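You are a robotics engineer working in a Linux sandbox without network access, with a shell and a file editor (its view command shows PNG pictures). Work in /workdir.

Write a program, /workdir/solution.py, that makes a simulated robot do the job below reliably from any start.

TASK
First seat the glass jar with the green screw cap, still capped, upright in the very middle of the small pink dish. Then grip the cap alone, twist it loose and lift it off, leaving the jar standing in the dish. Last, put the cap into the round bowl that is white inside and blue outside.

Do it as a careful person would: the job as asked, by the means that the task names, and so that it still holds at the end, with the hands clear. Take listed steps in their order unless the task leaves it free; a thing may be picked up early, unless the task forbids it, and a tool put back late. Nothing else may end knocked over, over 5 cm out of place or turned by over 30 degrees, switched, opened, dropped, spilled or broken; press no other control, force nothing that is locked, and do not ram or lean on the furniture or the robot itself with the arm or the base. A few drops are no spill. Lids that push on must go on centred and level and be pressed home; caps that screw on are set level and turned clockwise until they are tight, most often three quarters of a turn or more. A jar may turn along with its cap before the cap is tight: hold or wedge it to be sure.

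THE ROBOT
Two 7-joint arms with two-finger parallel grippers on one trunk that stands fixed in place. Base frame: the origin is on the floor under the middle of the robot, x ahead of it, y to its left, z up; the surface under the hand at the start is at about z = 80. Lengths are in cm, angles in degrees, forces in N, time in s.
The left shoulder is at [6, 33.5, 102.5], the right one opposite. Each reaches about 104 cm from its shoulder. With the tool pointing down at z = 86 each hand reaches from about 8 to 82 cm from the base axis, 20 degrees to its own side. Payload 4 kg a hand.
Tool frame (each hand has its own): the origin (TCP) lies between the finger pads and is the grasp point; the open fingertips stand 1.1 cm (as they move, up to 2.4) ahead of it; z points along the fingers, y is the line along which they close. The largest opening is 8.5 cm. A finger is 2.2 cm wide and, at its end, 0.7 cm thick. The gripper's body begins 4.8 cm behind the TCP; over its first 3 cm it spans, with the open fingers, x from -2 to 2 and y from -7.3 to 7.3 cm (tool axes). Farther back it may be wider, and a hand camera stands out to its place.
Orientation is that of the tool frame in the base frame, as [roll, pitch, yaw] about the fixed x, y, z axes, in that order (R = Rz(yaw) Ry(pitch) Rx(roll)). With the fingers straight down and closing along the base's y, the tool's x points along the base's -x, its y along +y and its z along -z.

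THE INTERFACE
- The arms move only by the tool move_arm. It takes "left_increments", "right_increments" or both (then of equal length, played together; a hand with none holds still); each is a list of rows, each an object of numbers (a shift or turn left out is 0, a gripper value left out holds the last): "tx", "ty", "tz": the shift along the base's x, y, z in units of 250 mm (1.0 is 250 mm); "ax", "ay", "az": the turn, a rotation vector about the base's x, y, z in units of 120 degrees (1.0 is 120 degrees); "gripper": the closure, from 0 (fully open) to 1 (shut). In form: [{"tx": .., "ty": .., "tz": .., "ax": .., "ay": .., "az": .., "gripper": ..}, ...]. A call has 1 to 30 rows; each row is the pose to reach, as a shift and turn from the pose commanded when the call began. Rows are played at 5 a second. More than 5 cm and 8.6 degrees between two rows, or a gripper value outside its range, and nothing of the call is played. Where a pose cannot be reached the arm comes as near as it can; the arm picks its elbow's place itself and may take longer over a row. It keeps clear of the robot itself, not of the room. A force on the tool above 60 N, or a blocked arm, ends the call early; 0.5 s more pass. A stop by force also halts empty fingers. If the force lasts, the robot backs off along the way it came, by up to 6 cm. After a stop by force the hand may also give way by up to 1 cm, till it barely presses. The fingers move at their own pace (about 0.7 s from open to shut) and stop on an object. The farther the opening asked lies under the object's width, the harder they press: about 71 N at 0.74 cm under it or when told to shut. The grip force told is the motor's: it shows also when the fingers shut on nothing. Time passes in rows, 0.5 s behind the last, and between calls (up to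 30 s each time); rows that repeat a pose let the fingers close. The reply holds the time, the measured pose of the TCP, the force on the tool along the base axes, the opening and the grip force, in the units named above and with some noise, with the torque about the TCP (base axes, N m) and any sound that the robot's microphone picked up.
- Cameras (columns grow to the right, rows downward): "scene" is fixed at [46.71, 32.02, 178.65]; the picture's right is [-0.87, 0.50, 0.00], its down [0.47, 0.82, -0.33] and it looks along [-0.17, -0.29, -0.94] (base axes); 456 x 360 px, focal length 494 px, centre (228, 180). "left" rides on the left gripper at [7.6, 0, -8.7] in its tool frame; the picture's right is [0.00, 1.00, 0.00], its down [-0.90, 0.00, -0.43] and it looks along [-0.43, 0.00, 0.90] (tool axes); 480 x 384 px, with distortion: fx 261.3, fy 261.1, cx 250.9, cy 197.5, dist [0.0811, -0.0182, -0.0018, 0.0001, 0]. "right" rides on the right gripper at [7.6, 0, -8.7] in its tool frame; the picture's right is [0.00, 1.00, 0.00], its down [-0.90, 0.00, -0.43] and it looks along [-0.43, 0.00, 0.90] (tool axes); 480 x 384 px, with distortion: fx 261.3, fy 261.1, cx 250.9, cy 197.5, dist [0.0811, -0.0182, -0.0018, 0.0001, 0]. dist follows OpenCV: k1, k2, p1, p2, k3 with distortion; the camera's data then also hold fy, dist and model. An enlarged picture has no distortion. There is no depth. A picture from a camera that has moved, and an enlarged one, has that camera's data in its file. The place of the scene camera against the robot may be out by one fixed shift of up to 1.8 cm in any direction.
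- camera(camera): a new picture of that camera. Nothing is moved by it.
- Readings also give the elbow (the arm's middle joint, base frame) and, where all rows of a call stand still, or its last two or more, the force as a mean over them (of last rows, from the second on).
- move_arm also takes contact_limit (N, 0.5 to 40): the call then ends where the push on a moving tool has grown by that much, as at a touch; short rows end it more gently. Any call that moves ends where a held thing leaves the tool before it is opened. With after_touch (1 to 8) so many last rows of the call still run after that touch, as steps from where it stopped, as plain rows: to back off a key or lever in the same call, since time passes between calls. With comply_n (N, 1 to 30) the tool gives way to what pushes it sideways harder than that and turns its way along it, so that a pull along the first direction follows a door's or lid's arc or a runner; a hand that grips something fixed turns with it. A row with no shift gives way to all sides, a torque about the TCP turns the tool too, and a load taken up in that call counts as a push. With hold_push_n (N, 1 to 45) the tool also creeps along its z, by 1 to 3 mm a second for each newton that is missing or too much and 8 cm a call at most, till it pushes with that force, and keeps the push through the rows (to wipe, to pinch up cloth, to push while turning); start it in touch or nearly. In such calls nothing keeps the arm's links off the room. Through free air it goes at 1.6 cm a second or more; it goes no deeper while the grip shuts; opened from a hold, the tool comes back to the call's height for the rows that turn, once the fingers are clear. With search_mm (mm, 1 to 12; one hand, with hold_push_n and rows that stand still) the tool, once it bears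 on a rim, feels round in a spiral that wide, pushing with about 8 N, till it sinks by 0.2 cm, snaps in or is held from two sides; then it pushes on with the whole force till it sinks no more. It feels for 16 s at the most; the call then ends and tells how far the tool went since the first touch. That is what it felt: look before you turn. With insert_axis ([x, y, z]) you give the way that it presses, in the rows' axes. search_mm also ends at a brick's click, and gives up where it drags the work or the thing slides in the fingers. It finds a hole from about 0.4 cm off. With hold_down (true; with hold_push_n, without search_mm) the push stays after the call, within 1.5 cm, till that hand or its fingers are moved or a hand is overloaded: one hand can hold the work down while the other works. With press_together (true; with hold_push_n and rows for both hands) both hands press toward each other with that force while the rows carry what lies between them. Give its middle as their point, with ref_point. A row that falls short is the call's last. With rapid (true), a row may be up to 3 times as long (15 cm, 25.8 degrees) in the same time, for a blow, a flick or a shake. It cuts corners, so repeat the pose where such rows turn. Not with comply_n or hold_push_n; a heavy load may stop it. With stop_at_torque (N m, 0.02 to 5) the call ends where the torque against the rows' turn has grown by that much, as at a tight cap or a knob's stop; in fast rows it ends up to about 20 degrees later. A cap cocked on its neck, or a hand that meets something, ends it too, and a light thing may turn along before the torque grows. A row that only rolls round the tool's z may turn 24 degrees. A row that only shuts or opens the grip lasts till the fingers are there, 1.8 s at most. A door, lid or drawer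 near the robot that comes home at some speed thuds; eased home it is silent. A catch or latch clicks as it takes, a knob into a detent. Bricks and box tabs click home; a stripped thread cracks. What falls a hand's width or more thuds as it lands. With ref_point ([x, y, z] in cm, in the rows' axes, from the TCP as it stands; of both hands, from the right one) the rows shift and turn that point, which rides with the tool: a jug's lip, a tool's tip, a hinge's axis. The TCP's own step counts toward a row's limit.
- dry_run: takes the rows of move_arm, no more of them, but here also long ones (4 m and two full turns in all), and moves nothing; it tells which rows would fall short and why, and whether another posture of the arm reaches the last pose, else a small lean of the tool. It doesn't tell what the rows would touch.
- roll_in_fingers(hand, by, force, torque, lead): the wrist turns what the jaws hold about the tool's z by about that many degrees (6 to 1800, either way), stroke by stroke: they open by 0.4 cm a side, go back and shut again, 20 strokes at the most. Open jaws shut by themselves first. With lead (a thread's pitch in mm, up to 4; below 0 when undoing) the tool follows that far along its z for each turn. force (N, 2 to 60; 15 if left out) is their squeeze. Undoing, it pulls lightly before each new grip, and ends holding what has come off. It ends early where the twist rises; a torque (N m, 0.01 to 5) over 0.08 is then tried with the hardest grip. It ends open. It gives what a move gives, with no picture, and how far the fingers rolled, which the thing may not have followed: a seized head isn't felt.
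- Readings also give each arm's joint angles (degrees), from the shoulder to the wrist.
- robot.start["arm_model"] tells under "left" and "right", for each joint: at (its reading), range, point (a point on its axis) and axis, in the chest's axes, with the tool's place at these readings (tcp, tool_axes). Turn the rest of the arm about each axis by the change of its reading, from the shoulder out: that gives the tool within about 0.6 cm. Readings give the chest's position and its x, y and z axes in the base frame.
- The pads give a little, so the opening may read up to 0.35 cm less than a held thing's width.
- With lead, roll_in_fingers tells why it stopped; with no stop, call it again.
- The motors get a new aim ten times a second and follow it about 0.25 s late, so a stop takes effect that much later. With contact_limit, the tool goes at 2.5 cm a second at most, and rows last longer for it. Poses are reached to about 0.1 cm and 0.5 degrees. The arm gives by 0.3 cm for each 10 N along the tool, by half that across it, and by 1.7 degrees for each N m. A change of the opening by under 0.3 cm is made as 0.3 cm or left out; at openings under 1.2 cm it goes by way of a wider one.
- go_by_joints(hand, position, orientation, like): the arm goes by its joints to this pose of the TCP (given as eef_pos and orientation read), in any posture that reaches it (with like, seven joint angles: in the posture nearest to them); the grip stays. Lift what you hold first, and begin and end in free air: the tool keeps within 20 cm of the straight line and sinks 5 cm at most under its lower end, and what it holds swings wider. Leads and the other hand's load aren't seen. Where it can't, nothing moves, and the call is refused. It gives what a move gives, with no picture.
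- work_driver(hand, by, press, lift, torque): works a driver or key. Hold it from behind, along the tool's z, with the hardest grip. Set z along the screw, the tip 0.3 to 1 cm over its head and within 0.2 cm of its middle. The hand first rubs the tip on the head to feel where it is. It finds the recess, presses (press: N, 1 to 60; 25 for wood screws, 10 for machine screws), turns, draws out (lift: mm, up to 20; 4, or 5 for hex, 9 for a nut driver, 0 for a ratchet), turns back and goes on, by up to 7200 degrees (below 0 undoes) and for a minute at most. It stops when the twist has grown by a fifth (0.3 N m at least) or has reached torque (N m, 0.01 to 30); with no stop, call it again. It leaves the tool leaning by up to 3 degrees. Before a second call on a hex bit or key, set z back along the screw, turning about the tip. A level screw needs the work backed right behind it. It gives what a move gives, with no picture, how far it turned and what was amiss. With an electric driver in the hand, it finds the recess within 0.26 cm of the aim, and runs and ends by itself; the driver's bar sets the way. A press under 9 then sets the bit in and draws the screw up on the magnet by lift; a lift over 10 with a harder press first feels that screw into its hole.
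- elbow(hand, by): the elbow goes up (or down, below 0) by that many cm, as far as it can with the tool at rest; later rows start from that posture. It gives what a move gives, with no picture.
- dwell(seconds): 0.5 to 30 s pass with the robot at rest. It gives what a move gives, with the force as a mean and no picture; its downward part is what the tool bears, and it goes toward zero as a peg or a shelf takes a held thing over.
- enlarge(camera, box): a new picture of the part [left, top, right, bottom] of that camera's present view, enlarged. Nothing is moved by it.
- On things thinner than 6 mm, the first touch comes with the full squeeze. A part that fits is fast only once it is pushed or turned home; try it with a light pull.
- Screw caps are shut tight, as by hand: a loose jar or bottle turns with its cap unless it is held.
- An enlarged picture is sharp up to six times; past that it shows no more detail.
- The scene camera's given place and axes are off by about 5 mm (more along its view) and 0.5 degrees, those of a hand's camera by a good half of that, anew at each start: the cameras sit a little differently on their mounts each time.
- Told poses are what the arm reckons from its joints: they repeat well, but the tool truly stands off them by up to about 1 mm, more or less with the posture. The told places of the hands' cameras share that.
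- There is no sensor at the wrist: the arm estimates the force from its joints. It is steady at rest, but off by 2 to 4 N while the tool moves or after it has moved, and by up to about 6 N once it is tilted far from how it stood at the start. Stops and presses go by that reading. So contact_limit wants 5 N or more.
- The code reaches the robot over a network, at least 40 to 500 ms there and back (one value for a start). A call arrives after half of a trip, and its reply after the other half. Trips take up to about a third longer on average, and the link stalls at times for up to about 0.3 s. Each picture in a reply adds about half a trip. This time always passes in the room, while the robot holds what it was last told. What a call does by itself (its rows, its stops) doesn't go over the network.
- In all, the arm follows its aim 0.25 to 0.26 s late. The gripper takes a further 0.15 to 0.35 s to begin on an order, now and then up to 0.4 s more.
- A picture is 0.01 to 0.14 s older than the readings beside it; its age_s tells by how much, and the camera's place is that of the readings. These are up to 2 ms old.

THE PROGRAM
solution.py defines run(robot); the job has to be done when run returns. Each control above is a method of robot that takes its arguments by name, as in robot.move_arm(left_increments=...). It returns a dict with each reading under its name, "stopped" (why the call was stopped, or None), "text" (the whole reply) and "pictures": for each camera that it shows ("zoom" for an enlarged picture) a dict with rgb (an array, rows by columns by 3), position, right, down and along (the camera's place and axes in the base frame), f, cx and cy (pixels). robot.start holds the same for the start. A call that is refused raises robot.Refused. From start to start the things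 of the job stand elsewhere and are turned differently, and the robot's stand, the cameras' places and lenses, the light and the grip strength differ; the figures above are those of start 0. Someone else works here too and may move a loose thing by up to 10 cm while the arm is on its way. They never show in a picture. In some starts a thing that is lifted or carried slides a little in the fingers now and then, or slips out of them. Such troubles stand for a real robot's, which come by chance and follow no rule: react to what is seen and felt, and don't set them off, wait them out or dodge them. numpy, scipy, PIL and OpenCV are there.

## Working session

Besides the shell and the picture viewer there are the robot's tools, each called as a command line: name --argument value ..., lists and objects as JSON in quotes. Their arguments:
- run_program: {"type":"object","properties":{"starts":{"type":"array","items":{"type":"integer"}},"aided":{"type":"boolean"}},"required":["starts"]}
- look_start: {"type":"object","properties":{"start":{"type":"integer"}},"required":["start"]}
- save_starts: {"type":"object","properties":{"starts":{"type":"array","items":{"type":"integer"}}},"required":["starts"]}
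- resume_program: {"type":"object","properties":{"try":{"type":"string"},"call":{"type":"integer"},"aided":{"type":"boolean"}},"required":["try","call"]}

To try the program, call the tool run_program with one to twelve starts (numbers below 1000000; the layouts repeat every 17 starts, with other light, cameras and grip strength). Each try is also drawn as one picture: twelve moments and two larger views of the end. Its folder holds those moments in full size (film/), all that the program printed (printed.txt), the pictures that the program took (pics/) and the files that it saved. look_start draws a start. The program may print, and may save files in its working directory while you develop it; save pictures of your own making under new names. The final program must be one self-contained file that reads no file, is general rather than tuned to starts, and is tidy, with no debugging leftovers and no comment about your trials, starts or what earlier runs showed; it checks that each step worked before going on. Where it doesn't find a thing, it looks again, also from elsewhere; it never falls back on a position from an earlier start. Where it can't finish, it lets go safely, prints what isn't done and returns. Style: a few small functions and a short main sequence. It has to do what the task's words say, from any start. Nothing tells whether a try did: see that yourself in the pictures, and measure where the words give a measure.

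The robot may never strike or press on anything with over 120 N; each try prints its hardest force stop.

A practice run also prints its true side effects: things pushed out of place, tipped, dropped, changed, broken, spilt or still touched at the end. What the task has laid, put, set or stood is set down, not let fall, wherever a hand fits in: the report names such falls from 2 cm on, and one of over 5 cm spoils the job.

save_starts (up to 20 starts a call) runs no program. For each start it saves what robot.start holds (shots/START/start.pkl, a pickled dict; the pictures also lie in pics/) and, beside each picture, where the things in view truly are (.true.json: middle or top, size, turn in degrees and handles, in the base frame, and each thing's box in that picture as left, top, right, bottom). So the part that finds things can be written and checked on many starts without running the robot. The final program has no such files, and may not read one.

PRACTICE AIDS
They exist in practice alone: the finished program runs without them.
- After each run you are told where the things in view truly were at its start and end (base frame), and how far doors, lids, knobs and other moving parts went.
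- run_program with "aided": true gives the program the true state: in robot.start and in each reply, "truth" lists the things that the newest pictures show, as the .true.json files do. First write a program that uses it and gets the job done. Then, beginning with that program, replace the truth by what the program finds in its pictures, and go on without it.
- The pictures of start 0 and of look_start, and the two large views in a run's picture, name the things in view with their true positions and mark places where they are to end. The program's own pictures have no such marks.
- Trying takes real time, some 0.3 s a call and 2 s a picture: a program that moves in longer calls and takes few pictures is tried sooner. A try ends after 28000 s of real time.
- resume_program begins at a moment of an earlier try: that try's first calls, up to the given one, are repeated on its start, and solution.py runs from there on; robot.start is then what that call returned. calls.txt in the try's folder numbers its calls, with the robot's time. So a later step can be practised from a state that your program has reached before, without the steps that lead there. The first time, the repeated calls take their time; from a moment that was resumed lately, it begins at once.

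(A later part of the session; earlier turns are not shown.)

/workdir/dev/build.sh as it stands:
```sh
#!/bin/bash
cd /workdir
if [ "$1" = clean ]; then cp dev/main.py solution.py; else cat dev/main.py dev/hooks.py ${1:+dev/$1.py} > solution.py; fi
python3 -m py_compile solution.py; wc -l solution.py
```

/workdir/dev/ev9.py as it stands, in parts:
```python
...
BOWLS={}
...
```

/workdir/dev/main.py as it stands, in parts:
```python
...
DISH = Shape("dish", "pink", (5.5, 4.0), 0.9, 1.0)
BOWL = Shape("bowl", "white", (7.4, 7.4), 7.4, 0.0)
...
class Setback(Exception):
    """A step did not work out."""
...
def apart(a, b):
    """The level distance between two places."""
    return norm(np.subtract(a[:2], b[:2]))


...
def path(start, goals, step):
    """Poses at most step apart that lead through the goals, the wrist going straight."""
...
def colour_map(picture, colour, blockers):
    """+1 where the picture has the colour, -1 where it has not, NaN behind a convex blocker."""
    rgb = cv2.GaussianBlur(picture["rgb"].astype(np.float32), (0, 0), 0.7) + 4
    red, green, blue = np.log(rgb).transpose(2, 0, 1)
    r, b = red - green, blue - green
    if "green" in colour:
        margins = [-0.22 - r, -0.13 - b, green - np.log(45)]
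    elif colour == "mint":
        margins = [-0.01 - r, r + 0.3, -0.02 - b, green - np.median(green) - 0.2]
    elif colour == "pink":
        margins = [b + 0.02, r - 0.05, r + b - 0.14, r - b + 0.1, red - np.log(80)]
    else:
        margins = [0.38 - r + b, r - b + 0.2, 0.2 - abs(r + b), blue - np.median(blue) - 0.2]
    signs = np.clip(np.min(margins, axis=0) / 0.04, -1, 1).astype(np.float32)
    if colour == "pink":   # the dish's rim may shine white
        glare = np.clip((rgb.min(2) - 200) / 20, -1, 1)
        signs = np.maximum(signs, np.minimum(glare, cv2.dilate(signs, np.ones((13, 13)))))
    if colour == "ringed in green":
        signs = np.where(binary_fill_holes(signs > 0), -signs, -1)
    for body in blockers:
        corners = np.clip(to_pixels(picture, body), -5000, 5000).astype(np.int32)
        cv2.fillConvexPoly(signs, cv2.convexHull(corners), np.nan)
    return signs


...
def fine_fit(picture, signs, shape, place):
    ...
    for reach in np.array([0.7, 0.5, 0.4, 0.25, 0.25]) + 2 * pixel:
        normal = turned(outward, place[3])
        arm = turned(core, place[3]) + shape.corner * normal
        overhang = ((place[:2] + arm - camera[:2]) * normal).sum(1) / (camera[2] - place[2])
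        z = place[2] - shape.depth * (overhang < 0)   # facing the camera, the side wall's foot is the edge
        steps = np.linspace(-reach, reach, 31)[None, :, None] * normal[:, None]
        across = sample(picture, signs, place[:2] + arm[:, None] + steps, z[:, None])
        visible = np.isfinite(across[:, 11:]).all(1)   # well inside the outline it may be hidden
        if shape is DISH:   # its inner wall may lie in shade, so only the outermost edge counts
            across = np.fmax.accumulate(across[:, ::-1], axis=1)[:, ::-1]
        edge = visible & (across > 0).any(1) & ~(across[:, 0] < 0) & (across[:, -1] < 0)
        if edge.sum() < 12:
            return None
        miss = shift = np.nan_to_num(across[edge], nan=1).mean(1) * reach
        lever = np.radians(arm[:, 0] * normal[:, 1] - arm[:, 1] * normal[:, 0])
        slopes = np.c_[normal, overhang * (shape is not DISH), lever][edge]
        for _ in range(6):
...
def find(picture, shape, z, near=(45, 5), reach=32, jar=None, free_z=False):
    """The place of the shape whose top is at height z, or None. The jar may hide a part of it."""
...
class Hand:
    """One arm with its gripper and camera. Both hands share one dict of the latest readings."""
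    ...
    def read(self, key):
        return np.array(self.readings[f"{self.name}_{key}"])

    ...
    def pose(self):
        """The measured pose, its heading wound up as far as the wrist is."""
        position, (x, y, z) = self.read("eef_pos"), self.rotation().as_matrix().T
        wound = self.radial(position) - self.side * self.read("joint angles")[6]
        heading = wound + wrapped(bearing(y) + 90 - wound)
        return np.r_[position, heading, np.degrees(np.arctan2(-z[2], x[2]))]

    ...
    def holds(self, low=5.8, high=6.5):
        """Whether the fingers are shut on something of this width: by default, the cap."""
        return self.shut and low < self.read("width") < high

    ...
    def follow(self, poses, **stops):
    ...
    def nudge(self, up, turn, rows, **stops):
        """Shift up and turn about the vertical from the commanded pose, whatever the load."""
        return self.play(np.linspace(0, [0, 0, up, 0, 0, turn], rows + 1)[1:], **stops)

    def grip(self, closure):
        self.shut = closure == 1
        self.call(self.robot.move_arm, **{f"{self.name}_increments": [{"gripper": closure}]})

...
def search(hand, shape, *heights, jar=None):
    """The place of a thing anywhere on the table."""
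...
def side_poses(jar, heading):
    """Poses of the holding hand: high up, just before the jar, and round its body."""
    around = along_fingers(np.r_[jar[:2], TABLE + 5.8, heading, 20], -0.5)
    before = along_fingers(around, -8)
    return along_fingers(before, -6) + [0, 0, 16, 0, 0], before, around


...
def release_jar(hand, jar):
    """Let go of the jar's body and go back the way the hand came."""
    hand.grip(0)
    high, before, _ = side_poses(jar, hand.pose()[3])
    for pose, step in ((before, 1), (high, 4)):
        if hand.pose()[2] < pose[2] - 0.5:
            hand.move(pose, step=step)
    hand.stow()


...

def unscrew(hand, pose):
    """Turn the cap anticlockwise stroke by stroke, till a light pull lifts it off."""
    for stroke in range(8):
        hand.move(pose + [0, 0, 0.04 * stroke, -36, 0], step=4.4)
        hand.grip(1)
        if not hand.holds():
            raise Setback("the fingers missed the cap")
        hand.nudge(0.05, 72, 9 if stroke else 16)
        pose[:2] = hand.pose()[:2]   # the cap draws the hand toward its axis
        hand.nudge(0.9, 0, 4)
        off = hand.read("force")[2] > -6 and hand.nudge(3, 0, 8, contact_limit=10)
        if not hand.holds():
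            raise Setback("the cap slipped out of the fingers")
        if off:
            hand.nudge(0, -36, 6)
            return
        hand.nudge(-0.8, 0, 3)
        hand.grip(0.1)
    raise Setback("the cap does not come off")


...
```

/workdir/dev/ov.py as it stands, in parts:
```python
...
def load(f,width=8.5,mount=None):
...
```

View /workdir/dev/a.png

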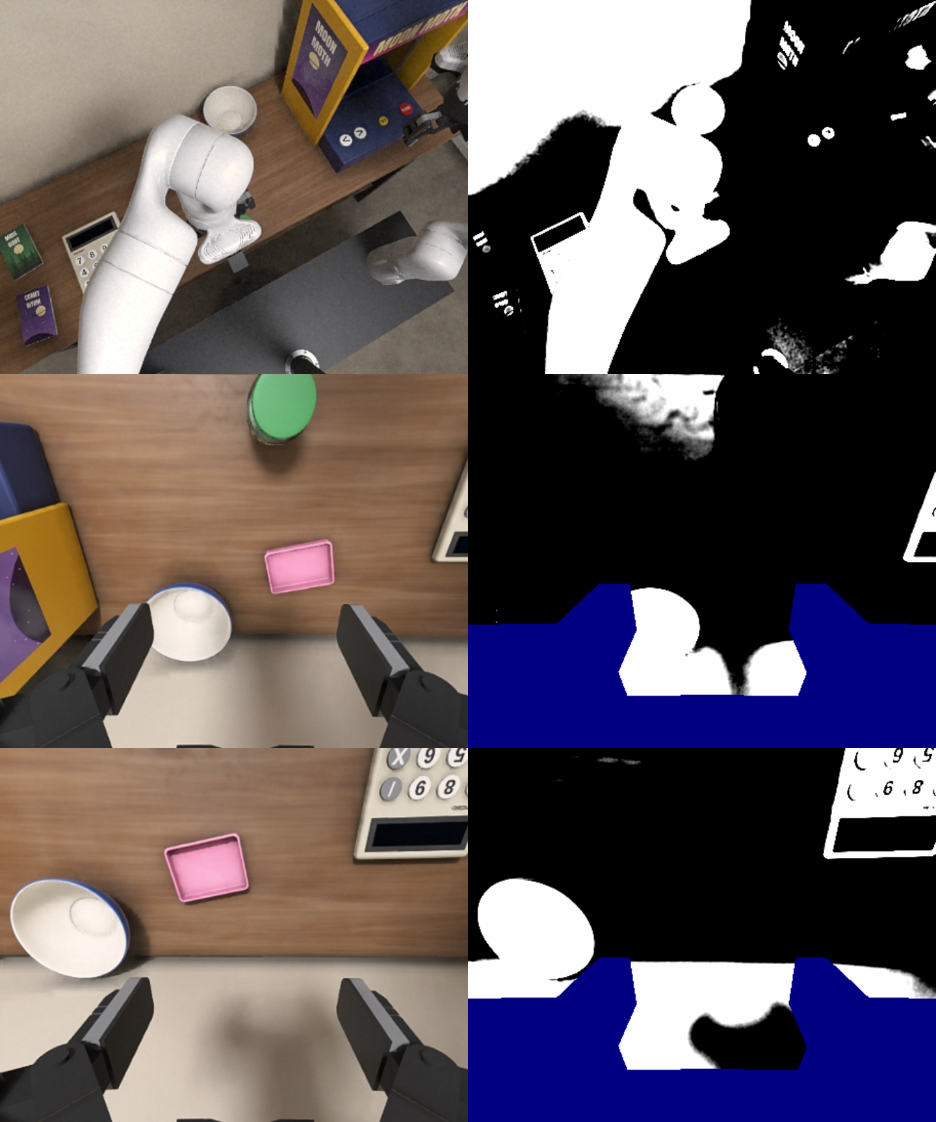

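```bash
cd /workdir/dev; python3 - <<'EOF'
s=open('main.py').read()
a="""        margins = [0.38 - r + b, r - b + 0.2, 0.2 - abs(r + b), blue - np.median(blue) - 0.2]
"""
for name,k,d,outer in (('vB',17,.2,True),('vC',17,.2,False),('vD',17,.3,True),('vE',11,.2,True)):
    t=s.replace(a,a.replace("- 0.2]\n","- 0.2,\n                   blue - cv2.dilate(blue, np.ones((%d, %d))) + %s]\n"%(k,k,d)))
    if outer: t=t.replace("if shape is DISH:   # its inner","if shape in (DISH, BOWL):   # its inner")
    open('/tmp/%s.py'%name,'w').write(t)
EOF
cat > ev12.py <<'EOF'
import os; os.environ['OMP_NUM_THREADS']=os.environ['OPENBLAS_NUM_THREADS']='1'
import sys; sys.path.insert(0,'/tmp')
import ov, main as M, numpy as np, glob, cv2, re, pickle, importlib
from ev9 import BOWLS
from multiprocessing import Pool
cv2.setNumThreads(1)
V=[M]+[importlib.import_module(n) for n in sys.argv[1:]]
def one(f):
    lay=int(re.search(r'start(\d+)',f)[1])%17
    p=ov.load(f); B=[m.find(p,m.BOWL,86.8) for m in V]
    return f,[np.nan if b is None else M.apart(b,BOWLS[lay]) for b in B],B
if __name__=='__main__':
    F=[f for r in ('018','019','020','025','026','036','043') for f in sorted(glob.glob('/workdir/runs/%s_*/pics/*.png'%r))]
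    R=Pool().map(one,F,8); pickle.dump(R,open('ev12.pkl','wb'))
    D=np.array([r[1] for r in R]); ok=D<3
    print(len(F),'found',ok.sum(0),'false',(D>=3).sum(0),'lost',(ok[:,:1]&~ok).sum(0),'gained',(~ok[:,:1]&ok).sum(0),'median err',np.nanmedian(D,0))
    for r in R:
        if (np.array(r[1])>=3).any(): print(r[0][14:],np.round(r[1],1))
EOF
time python3 ev12.py vB vC vD vE
```

```text
1470 found [574 631 444 666 646] false [0 0 0 0 0] lost [  0  38 201   8  21] gained [  0  95  71 100  93] median err [0.32341793 0.35095077 0.33042719 0.35588612 0.35274156]
real	2m15.177s
user	3m31.806s
sys	0m54.091s
```

```bash
cd /workdir/dev; python3 - <<'EOF'
s=open('main.py').read()
a="""        margins = [0.38 - r + b, r - b + 0.2, 0.2 - abs(r + b), blue - np.median(blue) - 0.2]
"""
for name,k,d,outer in (('vB',13,.3,True),('vC',13,.25,True),('vD',17,.3,True),('vE',13,5,True),('vF',13,.36,True)):
    t=s.replace(a,a.replace("- 0.2]\n","- 0.2,\n                   blue - cv2.dilate(blue, np.ones((%d, %d))) + %s]\n"%(k,k,d)))
    if outer: t=t.replace("if shape is DISH:   # its inner","if shape in (DISH, BOWL):   # its inner")
    open('/tmp/%s.py'%name,'w').write(t)
EOF
rm -rf /tmp/__pycache__; python3 ev12.py vB vC vD vE vF; python3 - <<'EOF'
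import pickle,numpy as np,collections
R=pickle.load(open('/workdir/dev/ev12.pkl','rb'))
for r in R:
    if '043_start1017' in r[0] and np.isfinite(r[1]).any(): print(r[0][-13:],np.round(r[1],1))
print('lost by vB/vD')
for r in R:
    if np.isfinite(r[1][0]) and (np.isnan(r[1][1]) or np.isnan(r[1][3])): print(r[0][14:],np.round(r[1],1))
D=np.array([r[1] for r in R]); print(np.nanpercentile(D,[90,99,100],axis=0).round(2))
EOF
```

```text
1470 found [574 662 659 666 576 660] false [0 0 0 0 0 0] lost [ 0  9 10  8  1  5] gained [  0  97  95 100   3  91] median err [0.32341793 0.35549302 0.35611819 0.35588612 0.33298449 0.35127149]
000_right.png [0.6 0.6 0.7 0.6 0.6 0.6]
000_scene.png [0.7 0.7 0.7 0.7 0.7 0.7]
035_scene.png [nan 0.7 0.7 0.7 nan 0.7]
/039_left.png [nan 0.2 0.2 0.3 nan 0.2]
/042_left.png [0.3 0.3 0.3 0.3 0.3 0.3]
075_scene.png [nan 0.7 0.7 0.7 nan 0.7]
/079_left.png [nan 0.2 0.3 0.2 nan 0.2]
/081_left.png [0.4 0.4 0.4 0.4 0.4 0.4]
/093_left.png [0.3 0.3 0.3 0.3 0.3 0.3]
/096_left.png [nan  1.  1.  1. nan  1.]
103_right.png [0.6 0.7 0.7 0.7 0.5 0.6]
104_right.png [0.6 0.7 0.7 0.7 0.5 0.6]
153_right.png [nan nan nan 0.4 nan 0.4]
154_right.png [nan nan nan 0.4 nan 0.4]
lost by vB/vD
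018_start7/pics/006_left.png [0.2 nan nan 0.1 0.2 0.1]
020_start10/pics/029_left.png [0.3 nan nan nan 0.3 nan]
020_start10/pics/039_left.png [0.3 nan nan nan 0.3 0.2]
020_start10/pics/139_right.png [0.2 0.2 nan nan 0.3 0.2]
020_start4/pics/027_left.png [0.2 nan 0.3 0.3 0.2 nan]
026_start1006/pics/232_right.png [0.3 nan nan nan 0.2 0.2]
036_start1016/pics/081_right.png [0.1 nan nan nan 0.1 0.1]
036_start2002/pics/085_right.png [0.1 nan nan nan 0.1 nan]
043_start2002/pics/085_right.png [0.1 nan nan nan 0.1 nan]
043_start2002/pics/086_right.png [0.1 nan nan nan 0.1 nan]
[[0.81 0.83 0.84 0.82 0.81 0.82]
 [1.87 1.82 1.81 1.82 1.87 1.84]
 [2.02 2.07 2.07 2.07 2.02 2.07]]
```

```bash
cd /workdir/dev; python3 - <<'EOF'
s=open('main.py').read()
def rep(a,b):
    global s
    assert s.count(a)==1,a
    s=s.replace(a,b)
rep("""    else:
        margins = [0.38 - r + b, r - b + 0.2, 0.2 - abs(r + b), blue - np.median(blue) - 0.2]
""","""    else:   # white: pale, and with nothing much brighter close by
        margins = [0.38 - r + b, r - b + 0.2, 0.2 - abs(r + b), blue - np.median(blue) - 0.2,
                   blue - cv2.dilate(blue, np.ones((15, 15))) + 0.33]
""")
rep("if shape is DISH:   # its inner wall may lie in shade, so only the outermost edge counts","if shape in (DISH, BOWL):   # an inner wall may lie in shade, so the outermost edge counts")
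open('main.py','w').write(s)
EOF
cp /tmp/main_old.py /tmp/vB.py; rm -rf /tmp/__pycache__; python3 ev12.py vB
cat > stage8.py <<'EOF'

# staged: the first pull is taken for a free cap; the third stroke raises a setback
_state = {'pulls': 0}
_nudge = Hand.nudge
def _staged_nudge(self, up, turn, rows, **k):
    r = _nudge(self, up, turn, rows, **k)
    if up == 0.9:
        _state['pulls'] += 1
        if _state['pulls'] == 1: self.readings[self.name + '_force'] = [0, 0, 0]
        if _state['pulls'] == 3: raise Setback('staged setback')
    return r
Hand.nudge = _staged_nudge
EOF
./build.sh stage8
```

```text
1470 found [661 574] false [0 0] lost [ 0 95] gained [0 8] median err [0.35449782 0.32341793]
878 solution.py
```

run_program --starts '[2,3]' --aided true

```text
start 2: the program ran to its end; ended at 251 s after 128 calls; force stops 0; side effects: none; picture: runs/044_start2/film.png
truly, at the start (base frame, cm): mint jar middle [39.6, 5.2, 85.4], turned 11.0 degrees; jewellery dish top [44.1, 21.9, 80.3], turned -17.0 degrees; lid middle [39.6, 5.2, 90.4], turned 11.0 degrees; cereal bowl top [60.6, -12.2, 80.8], turned 107.0 degrees; jewellery dish middle [44.1, 21.9, 80.9], turned -17.0 degrees; calculator minus key middle [42.3, 32.9, 82.4], slid to -0.0 (shut 0.0, open 0.2); calculator plus key middle [39.1, 32.9, 82.4], slid to -0.0 (shut 0.0, open 0.2); arcade game left button middle [43.5, -32.0, 88.2], slid to -0.0 (shut 0.0, open 0.3); calculator times key middle [45.5, 32.9, 82.4], slid to -0.0 (shut 0.0, open 0.2); calculator divide key middle [48.7, 32.9, 82.4], slid to -0.0 (shut 0.0, open 0.2); calculator three key middle [42.3, 36.3, 82.4], slid to -0.0 (shut 0.0, open 0.2); calculator equals key middle [39.1, 36.3, 82.4], slid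 to -0.0 (shut 0.0, open 0.2); cereal bowl middle [60.6, -12.2, 83.4], turned 107.0 degrees; calculator six key middle [45.5, 36.3, 82.4], slid to -0.0 (shut 0.0, open 0.2); calculator nine key middle [48.7, 36.3, 82.4], slid to -0.0 (shut 0.0, open 0.2); calculator two key middle [42.3, 39.7, 82.4], slid to -0.0 (shut 0.0, open 0.2)
truly, at the end (base frame, cm): mint jar middle [44.1, 21.8, 86.2], turned 16.0 degrees; lid middle [60.0, -11.9, 81.5], turned -138.0 degrees; cereal bowl top [60.3, -12.1, 80.8], turned 108.0 degrees; jewellery dish middle [43.9, 21.2, 80.9], turned -17.0 degrees; calculator times key middle [45.5, 32.9, 82.4], slid to -0.0 (shut 0.0, open 0.2); calculator minus key middle [42.3, 32.9, 82.4], slid to -0.0 (shut 0.0, open 0.2); calculator divide key middle [48.7, 32.9, 82.4], slid to -0.0 (shut 0.0, open 0.2); calculator plus key middle [39.1, 32.9, 82.4], slid to -0.0 (shut 0.0, open 0.2); calculator six key middle [45.5, 36.3, 82.4], slid to -0.0 (shut 0.0, open 0.2); calculator three key middle [42.3, 36.3, 82.4], slid to -0.0 (shut 0.0, open 0.2); calculator nine key middle [48.7, 36.3, 82.4], slid to -0.0 (shut 0.0, open 0.2); calculator equals key middle [39.1, 36.3, 82.4], slid to -0.0 (shut 0.0, open 0.2); calculator middle [47.0, 38.0, 81.1], turned -90.0 degrees; calculator five key middle [45.5, 39.7, 82.4], slid to -0.0 (shut 0.0, open 0.2); calculator two key middle [42.3, 39.7, 82.4], slid to -0.0 (shut 0.0, open 0.2); calculator eight key middle [48.7, 39.7, 82.4], slid to -0.0 (shut 0.0, open 0.2)
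truly, parts that move: calculator minus key slides from 0 (shut) to 2 (open) mm: -0 at the start, -0 to -0 on the way, -0 at the end; calculator plus key slides from 0 (shut) to 2 (open) mm: -0 at the start, -0 to -0 on the way, -0 at the end; arcade game left button slides from 0 (shut) to 3 (open) mm: -0 at the start, -0 to -0 on the way, -0 at the end; calculator times key slides from 0 (shut) to 2 (open) mm: -0 at the start, -0 to -0 on the way, -0 at the end; calculator divide key slides from 0 (shut) to 2 (open) mm: -0 at the start, -0 to -0 on the way, -0 at the end; calculator three key slides from 0 (shut) to 2 (open) mm: -0 at the start, -0 to -0 on the way, -0 at the end; calculator equals key slides from 0 (shut) to 2 (open) mm: -0 at the start, -0 to -0 on the way, -0 at the end; calculator six key slides from 0 (shut) to 2 (open) mm: -0 at the start, -0 to -0 on the way, -0 at the end
Trying again: staged setback
Giving up: the open jar is not to be seen in the middle of the dish. Not done: see that the jar is still seated and draw back.

start 3: the program ran to its end; ended at 269 s after 126 calls; force stops 0; side effects: none; picture: runs/044_start3/film.png
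truly, at the start (base frame, cm): mint jar middle [44.8, 13.7, 85.4], turned 43.0 degrees; jewellery dish top [26.2, 22.1, 80.3], turned -172.0 degrees; lid middle [44.8, 13.7, 90.4], turned 43.0 degrees; cereal bowl top [50.4, -10.0, 80.8], turned 180.0 degrees; calculator divide key middle [38.7, 32.9, 82.4], slid to -0.0 (shut 0.0, open 0.2); calculator nine key middle [38.7, 36.3, 82.4], slid to -0.0 (shut 0.0, open 0.2); calculator times key middle [35.5, 32.9, 82.4], slid to -0.0 (shut 0.0, open 0.2); calculator eight key middle [38.7, 39.7, 82.4], slid to -0.0 (shut 0.0, open 0.2); calculator six key middle [35.5, 36.3, 82.4], slid to -0.0 (shut 0.0, open 0.2); calculator five key middle [35.5, 39.7, 82.4], slid to -0.0 (shut 0.0, open 0.2); calculator minus key middle [32.3, 32.9, 82.4], slid to -0.0 (shut 0.0, open 0.2); calculator middle [37.0, 38.0, 81.1], turned -90.0 degrees; calculator seven key middle [38.7, 43.1, 82.4], slid to -0.0 (shut 0.0, open 0.2); calculator three key middle [32.3, 36.3, 82.4], slid to -0.0 (shut 0.0, open 0.2); calculator two key middle [32.3, 39.7, 82.4], slid to -0.0 (shut 0.0, open 0.2); calculator four key middle [35.5, 43.1, 82.4], slid to -0.0 (shut 0.0, open 0.2)
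truly, at the end (base frame, cm): mint jar middle [26.0, 22.0, 85.8], turned 49.0 degrees; lid middle [50.4, -10.0, 81.5], turned 22.0 degrees; cereal bowl top [50.4, -10.0, 80.8], turned -180.0 degrees; arcade game middle [42.5, -42.0, 101.3], turned -90.0 degrees; arcade game right button middle [33.5, -36.5, 88.2], slid to -0.0 (shut 0.0, open 0.3); arcade game left button middle [33.5, -32.0, 88.2], slid to -0.0 (shut 0.0, open 0.3); arcade game start button middle [33.5, -44.0, 88.2], slid to -0.0 (shut 0.0, open 0.3); arcade game fire button middle [33.5, -51.5, 88.2], slid to -0.0 (shut 0.0, open 0.3); calculator clear key middle [29.1, 43.1, 82.4], slid to -0.0 (shut 0.0, open 0.2); calculator zero key middle [29.1, 39.7, 82.4], slid to -0.0 (shut 0.0, open 0.2); calculator equals key middle [29.1, 36.3, 82.4], slid to -0.0 (shut 0.0, open 0.2); calculator one key middle [32.3, 43.1, 82.4], slid to -0.0 (shut 0.0, open 0.2); calculator two key middle [32.3, 39.7, 82.4], slid to -0.0 (shut 0.0, open 0.2); calculator three key middle [32.3, 36.3, 82.4], slid to -0.0 (shut 0.0, open 0.2); calculator plus key middle [29.1, 32.9, 82.4], slid to -0.0 (shut 0.0, open 0.2); arcade game switch middle [27.0, -52.0, 83.7], turned to -0.0 degrees (shut 0.0, open 50.0)
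truly, parts that move: calculator divide key slides from 0 (shut) to 2 (open) mm: -0 at the start, -0 to -0 on the way, -0 at the end; calculator nine key slides from 0 (shut) to 2 (open) mm: -0 at the start, -0 to -0 on the way, -0 at the end; calculator times key slides from 0 (shut) to 2 (open) mm: -0 at the start, -0 to -0 on the way, -0 at the end; calculator eight key slides from 0 (shut) to 2 (open) mm: -0 at the start, -0 to -0 on the way, -0 at the end; calculator six key slides from 0 (shut) to 2 (open) mm: -0 at the start, -0 to -0 on the way, -0 at the end; calculator five key slides from 0 (shut) to 2 (open) mm: -0 at the start, -0 to -0 on the way, -0 at the end; calculator minus key slides from 0 (shut) to 2 (open) mm: -0 at the start, -0 to -0 on the way, -0 at the end; calculator seven key slides from 0 (shut) to 2 (open) mm: -0 at the start, -0 to -0 on the way, -0 at the end
Trying again: staged setback
Done: the open jar stands in the dish and its cap lies in the bowl.
```

```bash
cd /workdir; sed -n '/LOWER_INTO_DISH/,/PUT_CAP/p' runs/044_start2/log.txt | sed -E 's/ q \[.*\] e \[[^]]*\]//' | cut -c1-200; sed -n '/CHECK_JAR/,$p' runs/044_start2/log.txt | cut -c1-170
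```

```text
LOWER_INTO_DISH left [  44.16   21.84   91.65 -176.9    90.  ]
  #43 move l 2 t 72.6 [44.15, 21.77, 93.54] [-179.9, 0.1, -176.9] F [1.1, 0.4, -2.7] Tz 0.1 w 6.13  
  #44 move l 9 t 74.9 [44.19, 21.81, 91.78] [-179.9, 0.0, -176.9] F [1.0, 0.4, -2.3] Tz 0.06 w 6.13 stopped in row 8 (left hand): the force on the tool changed by as much as was asked; the commanded p
  #45 move l 1 t 76.3 [44.2, 21.81, 91.79] [-179.9, 0.1, -176.9] F [1.0, 0.4, 0.3] Tz 0.07 w 8.51  
  #46 move l 3 t 78.3 [44.15, 21.82, 96.94] [-179.9, 0.0, -176.9] F [2.0, 0.6, -0.8] Tz -0.09 w 8.51  
  #47 cam left TRUE jar [44.2, 21.9, 85.8] y13.0 t0 | lid [44.2, 21.9, 90.8] y13.0 t0 | dish [44.1, 21.9, 80.9] y-17.0 t0
     find cap 91.5 -> [44.15 21.86 91.58 -0.  ]
     find dish 81.8 -> [ 44.04  21.91  81.8  163.09]
  #48 move l 8 t 81.1 [29.99, 5.03, 111.99] [179.8, 0.0, 179.8] F [1.8, -0.1, -1.5] Tz 0.0 w 8.51  
SEARCH left bowl 86.8
  #49 cam left TRUE jar [44.2, 21.9, 85.8] y13.0 t0 | lid [44.2, 21.9, 90.8] y13.0 t0 | dish [44.1, 21.9, 80.9] y-17.0 t0
     find bowl 86.8 -> None
  #50 cam scene TRUE jar [44.2, 21.9, 85.8] y13.0 t0 | lid [44.2, 21.9, 90.8] y13.0 t0 | dish [44.1, 21.9, 80.9] y-17.0 t0
     find bowl 86.8 -> [ 61.32 -12.39  86.8    0.  ]
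  #51 move l 20 t 87.0 [24.55, 22.43, 113.99] [180.0, -0.1, -82.9] F [0.8, -0.6, -0.1] Tz 0.14 w 8.51  
  #52 move l 20 t 91.7 [24.14, 41.99, 115.96] [-179.9, 0.2, 25.0] F [1.6, -0.1, 0.0] Tz 0.04 w 8.51  
  #53 go_b l 0 t 92.6 [24.15, 41.96, 115.96] [-179.8, 0.2, 24.8] F [1.4, -0.2, -0.2] Tz 0.04 w 8.51  
  #54 move l 1 t 93.4 [24.14, 41.95, 116.08] [179.7, -0.1, 25.3] F [1.6, -1.0, -1.3] Tz 0.08 w 8.51  
  #55 move r 15 t 97.1 [17.42, -17.07, 116.03] [180.0, 0.2, 55.0] F [0.5, -1.6, -1.3] Tz 0.09 w 8.51  
  #56 go_b r 0 t 103.8 [33.52, 5.87, 131.97] [-146.3, -89.9, 21.1] F [0.2, -2.9, 0.8] Tz 0.42 w 8.51  
HOLD_JAR right [44.15 21.86 91.5   0.  ] 44
  #57 move r 8 t 106.8 [34.35, 12.31, 106.83] [179.3, -70.2, 44.7] F [1.5, -1.6, 1.2] Tz 0.48 w 8.51  
  #58 cam right TRUE jar [44.2, 21.9, 85.8] y13.0 t0 | lid [44.2, 21.9, 90.8] y13.0 t0 | dish [44.1, 21.9, 80.9] y-17.0 t0
     find cap 91.5 -> [44.23 22.05 91.5  -0.  ]
  #59 move r 5 t 115.4 [38.4, 16.34, 88.73] [-179.2, -70.1, 43.4] F [0.8, -2.9, 1.8] Tz 0.51 w 8.51  
  #60 cam right TRUE jar [44.2, 21.9, 85.8] y13.0 t0 | lid [44.2, 21.9, 90.8] y13.0 t0 | dish [44.1, 21.9, 80.9] y-17.0 t0
     find cap 91.5 -> [44.22 22.06 91.5  -0.  ]
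  #61 move r 9 t 119.6 [43.86, 21.5, 85.94] [-179.5, -69.7, 43.6] F [1.1, -3.4, 0.9] Tz 0.61 w 8.51  
  #62 move r 1 t 122.1 [43.83, 21.49, 85.99] [-179.5, -69.7, 43.7] F [0.4, -2.5, 2.9] Tz 0.39 w 7.17  
TAKE_CAP_OFF left [44.15 21.86 91.5   0.  ] right
  #63 move l 20 t 126.7 [24.85, 31.43, 113.02] [180.0, 0.2, -92.6] F [1.8, 0.4, -0.1] Tz 0.19 w 8.51  
  #64 move l 13 t 130.8 [44.1, 21.9, 103.02] [-180.0, -0.4, -135.9] F [1.5, 1.5, -0.1] Tz 0.02 w 8.51  
  #65 elbo l 0 t 131.7 [44.09, 21.9, 103.03] [180.0, -0.3, -135.9] F [1.5, 1.6, -0.1] Tz 0.01 w 8.51  
  #66 cam left TRUE jar [44.2, 21.8, 85.8] y13.0 t0 | lid [44.2, 21.8, 90.8] y13.0 t0 | dish [44.1, 21.9, 80.9] y-17.0 t0
     find open jar 89.7 -> None
     find cap 91.5 -> [44.21 21.83 91.5  -0.  ]
  #67 move l 1 t 133.2 [44.0, 21.95, 103.04] [180.0, -0.3, -135.9] F [1.6, 0.7, 0.6] Tz 0.08 w 7.64  
  #68 move l 12 t 139.1 [44.36, 21.82, 92.0] [179.8, 0.1, -135.9] F [0.0, 0.0, 0.1] Tz 0.16 w 7.64  
UNSCREW left [  44.21   21.83   92.   -135.9    90.  ]
  #69 move l 5 t 140.8 [44.21, 21.78, 91.97] [-179.6, 0.1, -172.0] F [0.9, 0.1, -0.6] Tz 0.1 w 7.64  
  #70 move l 1 t 142.7 [44.19, 21.8, 91.96] [-179.6, 0.1, -172.0] F [0.6, -0.1, 0.5] Tz 0.15 w 6.08  
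  #71 move l 16 t 146.6 [44.17, 21.88, 92.02] [-179.5, 0.0, -100.1] F [0.4, -0.2, 0.3] Tz 0.02 w 6.08  
  #72 move l 4 t 148.0 [44.19, 21.92, 92.43] [-179.4, 0.1, -100.1] F [2.0, 3.8, -13.1] Tz 0.07 w 6.08  
  #73 move l 8 t 149.6 [44.26, 21.94, 93.03] [-179.2, 0.2, -100.0] F [-0.1, 1.1, -4.3] Tz 0.17 w 6.08 stopped in row 4 (left hand): the force on the tool changed by as much as was asked; the commanded
  #74 move l 3 t 150.8 [44.29, 21.86, 92.53] [-179.6, 0.0, -100.0] F [-0.8, 0.4, 5.7] Tz 0.2 w 6.08  
  #75 move l 1 t 152.1 [44.15, 21.82, 92.26] [-179.6, 0.0, -100.0] F [1.0, -0.5, 0.4] Tz 0.23 w 7.64  
  #76 move l 9 t 154.5 [44.21, 21.89, 92.08] [179.6, 0.0, -171.7] F [0.8, -1.3, -0.3] Tz 0.11 w 7.64  
  #77 move l 1 t 156.5 [44.17, 21.93, 92.11] [179.4, 0.0, -171.6] F [1.7, 2.1, 0.5] Tz 0.03 w 5.99  
  #78 move l 9 t 158.9 [44.28, 21.98, 92.15] [-179.8, 0.2, -99.7] F [0.2, 2.6, 4.2] Tz 0.07 w 5.99  
  #79 move l 4 t 160.4 [44.21, 22.03, 92.77] [-179.6, 0.5, -99.8] F [4.2, 3.9, -5.9] Tz 0.11 w 5.99  
  #80 move l 8 t 162.0 [44.21, 22.07, 93.54] [-179.6, 0.8, -99.7] F [1.4, 1.7, -0.7] Tz 0.0 w 5.99 stopped in row 5 (left hand): the force on the tool changed by as much as was asked; the commanded po
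  #81 move l 3 t 163.3 [44.25, 21.95, 92.98] [-179.7, 0.3, -99.6] F [0.0, 3.6, 7.4] Tz 0.0 w 5.99  
  #82 move l 1 t 164.5 [44.21, 21.86, 92.7] [179.6, 0.0, -99.7] F [-0.2, 1.0, 0.2] Tz 0.14 w 7.64  
  #83 move l 10 t 167.2 [44.29, 22.01, 92.06] [-179.7, -0.1, -172.1] F [0.9, -0.4, 0.3] Tz 0.02 w 7.64  
  #84 move l 1 t 169.2 [44.35, 22.11, 92.54] [179.8, -0.1, -172.6] F [-1.3, 1.7, 8.5] Tz -0.22 w 6.05  
  #85 move l 9 t 171.6 [44.36, 22.12, 92.67] [-179.9, 0.5, -100.2] F [-1.7, 2.4, 10.7] Tz 0.07 w 5.99  
  #86 move l 4 t 173.1 [44.32, 22.17, 93.24] [-179.6, 0.7, -100.1] F [1.2, 3.2, 4.8] Tz 0.09 w 5.99  
!! SETBACK in unscrew staged setback
!! SETBACK in take_cap_off staged setback
TAKE_CAP_OFF left [44.15 21.86 91.5   0.  ] right
  #87 move l 20 t 174.5 [44.38, 22.09, 92.91] [-179.8, 0.3, -100.1] F [1.4, 1.9, 2.5] Tz 0.14 w 5.99 stopped in row 4 (left hand): the force on the tool changed by as much as was asked; the commanded 
  #88 move l 1 t 175.7 [44.33, 22.02, 92.77] [180.0, -0.2, -100.1] F [0.1, 0.3, 0.2] Tz 0.07 w 7.25  
  #89 move l 6 t 177.6 [44.28, 22.04, 103.08] [-179.9, -0.2, -100.1] F [1.8, -1.0, -1.0] Tz 0.18 w 7.25  
  #90 move l 1 t 178.9 [44.27, 22.04, 103.06] [180.0, -0.2, -100.1] F [2.0, -0.4, -1.3] Tz 0.16 w 8.51  
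  #91 move l 5 t 180.5 [44.15, 21.83, 102.95] [179.8, 0.2, -135.8] F [0.8, -0.7, 0.3] Tz 0.21 w 8.51  
  #92 elbo l 0 t 181.5 [44.14, 21.81, 102.97] [179.8, 0.2, -135.7] F [0.8, -0.6, 0.4] Tz 0.2 w 8.51  
  #93 cam left TRUE jar [44.3, 22.0, 87.5] y13.0 t1 | lid [44.4, 22.0, 92.7] y-127.0 t1 | dish [44.2, 22.1, 80.9] y-17.0 t0
     find open jar 89.7 -> None
     find cap 91.5 -> [44.9  22.52 91.5  -0.  ]
  #94 move l 1 t 183.0 [44.15, 21.82, 102.96] [179.8, 0.2, -135.7] F [0.9, -0.6, 0.3] Tz 0.2 w 7.64  
  #95 move l 12 t 188.1 [44.85, 22.52, 92.02] [179.8, 0.1, -135.7] F [0.7, 0.2, 1.1] Tz 0.13 w 7.64  
UNSCREW left [  44.9    22.52   92.   -135.7    90.  ]
  #96 move l 5 t 189.7 [44.98, 22.49, 91.99] [-179.8, -0.1, -172.1] F [0.8, -0.3, 0.1] Tz 0.1 w 7.64  
  #97 move l 1 t 191.7 [45.02, 22.3, 92.22] [-179.9, -0.4, -172.3] F [-0.9, -3.8, 3.7] Tz -0.14 w 6.08  
  #98 move l 16 t 195.6 [45.01, 22.84, 92.33] [179.6, 0.2, -100.1] F [0.4, 4.1, 6.5] Tz -0.2 w 5.96  
  #99 move l 4 t 197.0 [44.95, 22.89, 92.94] [179.9, 0.2, -99.9] F [0.0, 5.8, -1.4] Tz 0.0 w 5.96  
  #100 move l 8 t 199.3 [45.01, 22.58, 95.99] [-179.8, 0.0, -100.0] F [2.5, 0.0, -0.2] Tz 0.07 w 5.96  
  #101 move l 6 t 201.1 [45.01, 22.58, 95.97] [-179.7, -0.1, -135.6] F [1.0, -1.0, 0.6] Tz 0.1 w 5.96  
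RELEASE_JAR right [44.15 21.86 91.5   0.  ]
  #102 move r 1 t 202.4 [43.95, 21.63, 87.69] [-177.5, -70.2, 41.6] F [0.7, -1.9, 1.1] Tz 0.28 w 8.51  
  #103 move r 8 t 204.6 [38.37, 16.31, 88.72] [179.9, -69.9, 44.1] F [1.2, -2.4, -0.2] Tz 0.38 w 8.51  
  #104 move r 5 t 206.3 [34.28, 12.43, 106.84] [179.8, -70.0, 44.1] F [1.3, -3.3, 0.1] Tz 0.49 w 8.51  
  #105 move r 8 t 208.6 [33.64, 5.79, 131.94] [126.8, -90.0, 108.3] F [0.6, -2.6, 0.7] Tz 0.43 w 8.51  
  #106 go_b r 0 t 215.3 [17.49, -17.14, 115.96] [179.8, 0.0, 54.8] F [0.3, -0.8, -1.1] Tz 0.02 w 8.51  
  #107 move r 15 t 218.9 [25.58, -37.64, 116.03] [-179.9, 0.0, -11.7] F [-0.7, 0.3, 0.3] Tz 0.09 w 8.51  
PUT_CAP_IN_BOWL left
CHECK_JAR left [44.15 21.86 91.5   0.  ]
  #121 move l 13 t 244.3 [44.14, 21.88, 103.06] [-179.9, 0.3, -177.0] F [1.9, -0.4, 0.3] Tz 0.11 w 8.51 q [13, 13, -4, 94, 1, 72, 160] e [16, 31, 143]  
  #122 cam left TRUE jar [44.1, 21.8, 86.2] y16.0 t10 | lid [60.0, -11.9, 81.5] y-138.0 t0 | dish [43.9, 21.2, 80.9] y-17.0 t0
     find open jar 89.7 -> [44.47 22.39 89.7   0.  ]
     find dish 81.8 -> [ 43.88  21.22  81.8  162.65]
  #123 move l 7 t 246.8 [44.17, 21.87, 103.01] [-180.0, 0.0, -130.0] F [0.9, -0.1, 0.1] Tz -0.07 w 8.51 q [18, 13, 2, 94, 0, 72, 114] e [16, 31, 143]  
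  #124 cam left TRUE jar [44.1, 21.8, 86.2] y16.0 t10 | lid [60.0, -11.9, 81.5] y-138.0 t0 | dish [43.9, 21.2, 80.9] y-17.0 t0
     find open jar 89.7 -> [44.4  22.54 89.7   0.  ]
     find dish 81.8 -> [ 43.88  21.24  81.8  163.05]
  #125 move l 7 t 249.2 [44.14, 21.82, 102.96] [179.8, -0.1, -176.7] F [1.8, -0.7, 0.7] Tz 0.0 w 8.51 q [11, 14, -6, 94, 2, 73, 159] e [16, 32, 143]  
  #126 cam left TRUE jar [44.1, 21.8, 86.2] y16.0 t10 | lid [60.0, -11.9, 81.5] y-138.0 t0 | dish [43.9, 21.2, 80.9] y-17.0 t0
     find open jar 89.7 -> [44.47 22.4  89.7   0.  ]
     find dish 81.8 -> [ 43.87  21.23  81.8  162.74]
!! SETBACK in check_jar the open jar is not to be seen in the middle of the dish
SET_ASIDE left
  #127 move l 1 t 250.5 [44.14, 21.83, 102.96] [179.8, -0.1, -176.6] F [1.6, -0.8, 1.0] Tz 0.0 w 8.51 q [12, 14, -6, 94, 2, 73, 159] e [16, 32, 143]  
SET_ASIDE right
  #128 move r 1 t 251.3 [25.58, -37.64, 116.04] [-179.9, 0.0, -11.7] F [-1.3, -0.8, -1.0] Tz 0.26 w 8.51 q [29, -19, 26, 99, 8, 98, -15] e [-6, -40, 142]  
```

View /workdir/runs/044_start2/film.png

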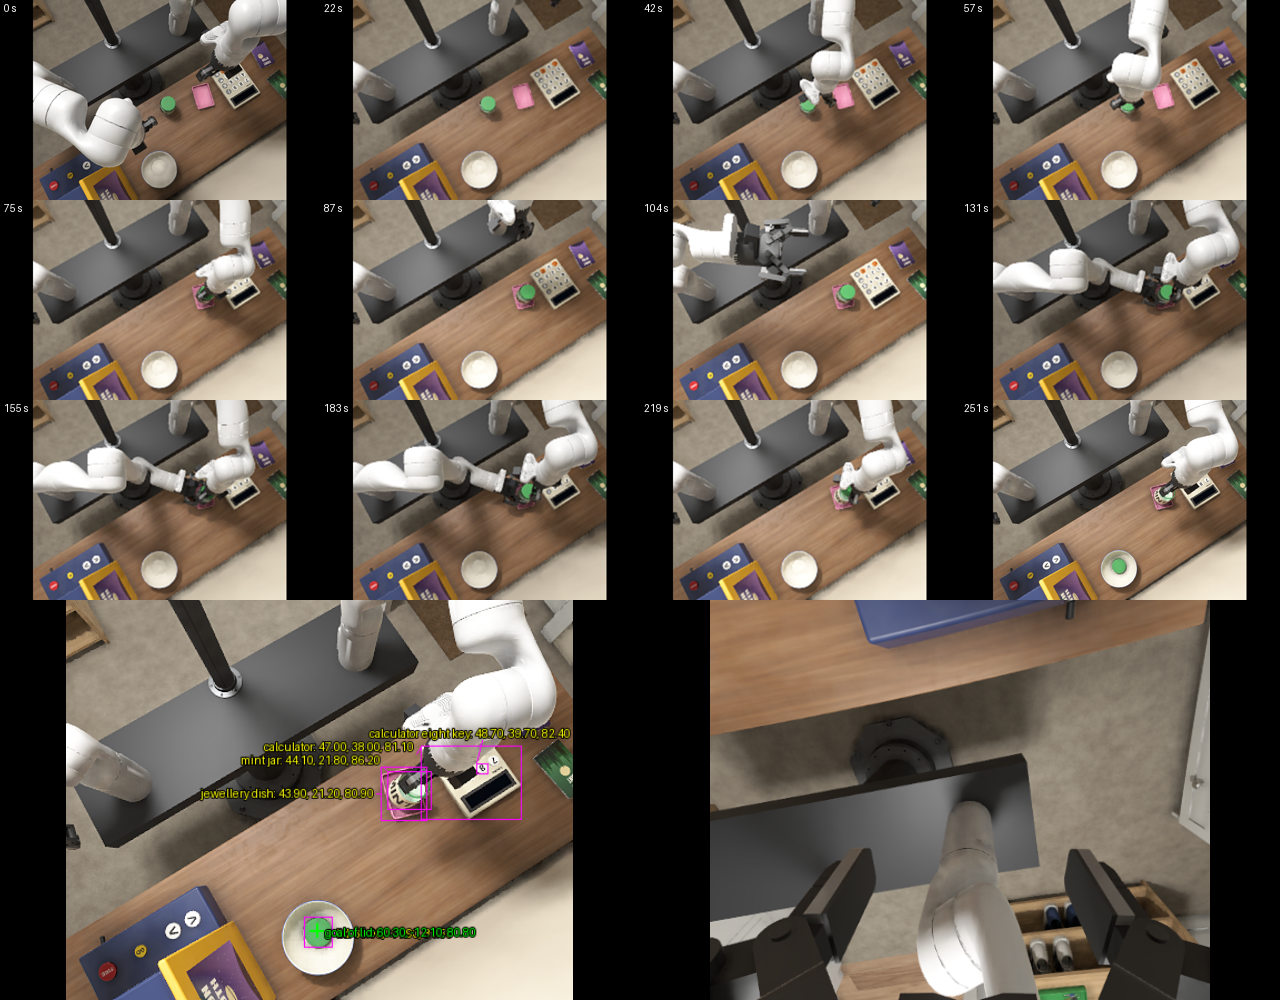

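```bash
cd /workdir/dev; python3 - <<'EOF'
s=open('main.py').read()
def rep(a,b):
    global s
    assert s.count(a)==1,a
    s=s.replace(a,b)
rep('''def unscrew(hand, pose):
''','''def lifts_off(hand):
    """Pull the cap up in short steps; if its thread still holds it, go back down."""
    for pulled in (0.5, 1.0, 1.5, 2.0):
        hand.nudge(0.5, 0, 3)
        if not hand.holds():
            raise Setback("the cap slipped out of the fingers")
        if hand.read("force")[2] < -6:
            hand.nudge(0.1 - pulled, 0, 3)
            return False
    return True


def unscrew(hand, pose):
''')
rep('''        hand.nudge(0.9, 0, 4)
        off = hand.read("force")[2] > -6 and hand.nudge(3, 0, 8, contact_limit=10)
        if not hand.holds():
            raise Setback("the cap slipped out of the fingers")
        if off:
            hand.nudge(0, -36, 6)
            return
        hand.nudge(-0.8, 0, 3)
        hand.grip(0.1)
''','''        if lifts_off(hand):
            hand.nudge(2, -36, 8)
            return
        hand.grip(0.1)
''')
rep('''    """Let go of the jar's body and go back the way the hand came."""
    hand.grip(0)
    high, before, _ = side_poses(jar, hand.pose()[3])
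''','''    """Let go of the jar's body and go back the way the hand came."""
    high, before, around = side_poses(jar, hand.pose()[3])
    if hand.shut and hand.pose()[2] > around[2] + 0.3:   # the jar has been pulled up
        hand.follow(path(hand.pose(), [around], 0.35), contact_limit=7)
    hand.grip(0)
''')
open('main.py','w').write(s)
EOF
cat > stage8.py <<'EOF'

# staged: the first pull is read as no force; the third stroke raises a setback; the holder is raised before it lets go
_state = {'pulls': 0, 'turns': 0}
_nudge = Hand.nudge
def _staged_nudge(self, up, turn, rows, **k):
    r = _nudge(self, up, turn, rows, **k)
    if up == 0.5:
        _state['pulls'] += 1
        if _state['pulls'] <= 2: self.readings[self.name + '_force'] = [0, 0, 0]
    if turn == 72:
        _state['turns'] += 1
        if _state['turns'] == 3: raise Setback('staged setback')
    return r
Hand.nudge = _staged_nudge
_release = release_jar
def release_jar(hand, jar):
    hand.nudge(1.0, 0, 4)
    _release(hand, jar)
EOF
./build.sh stage8
```

```text
893 solution.py
```

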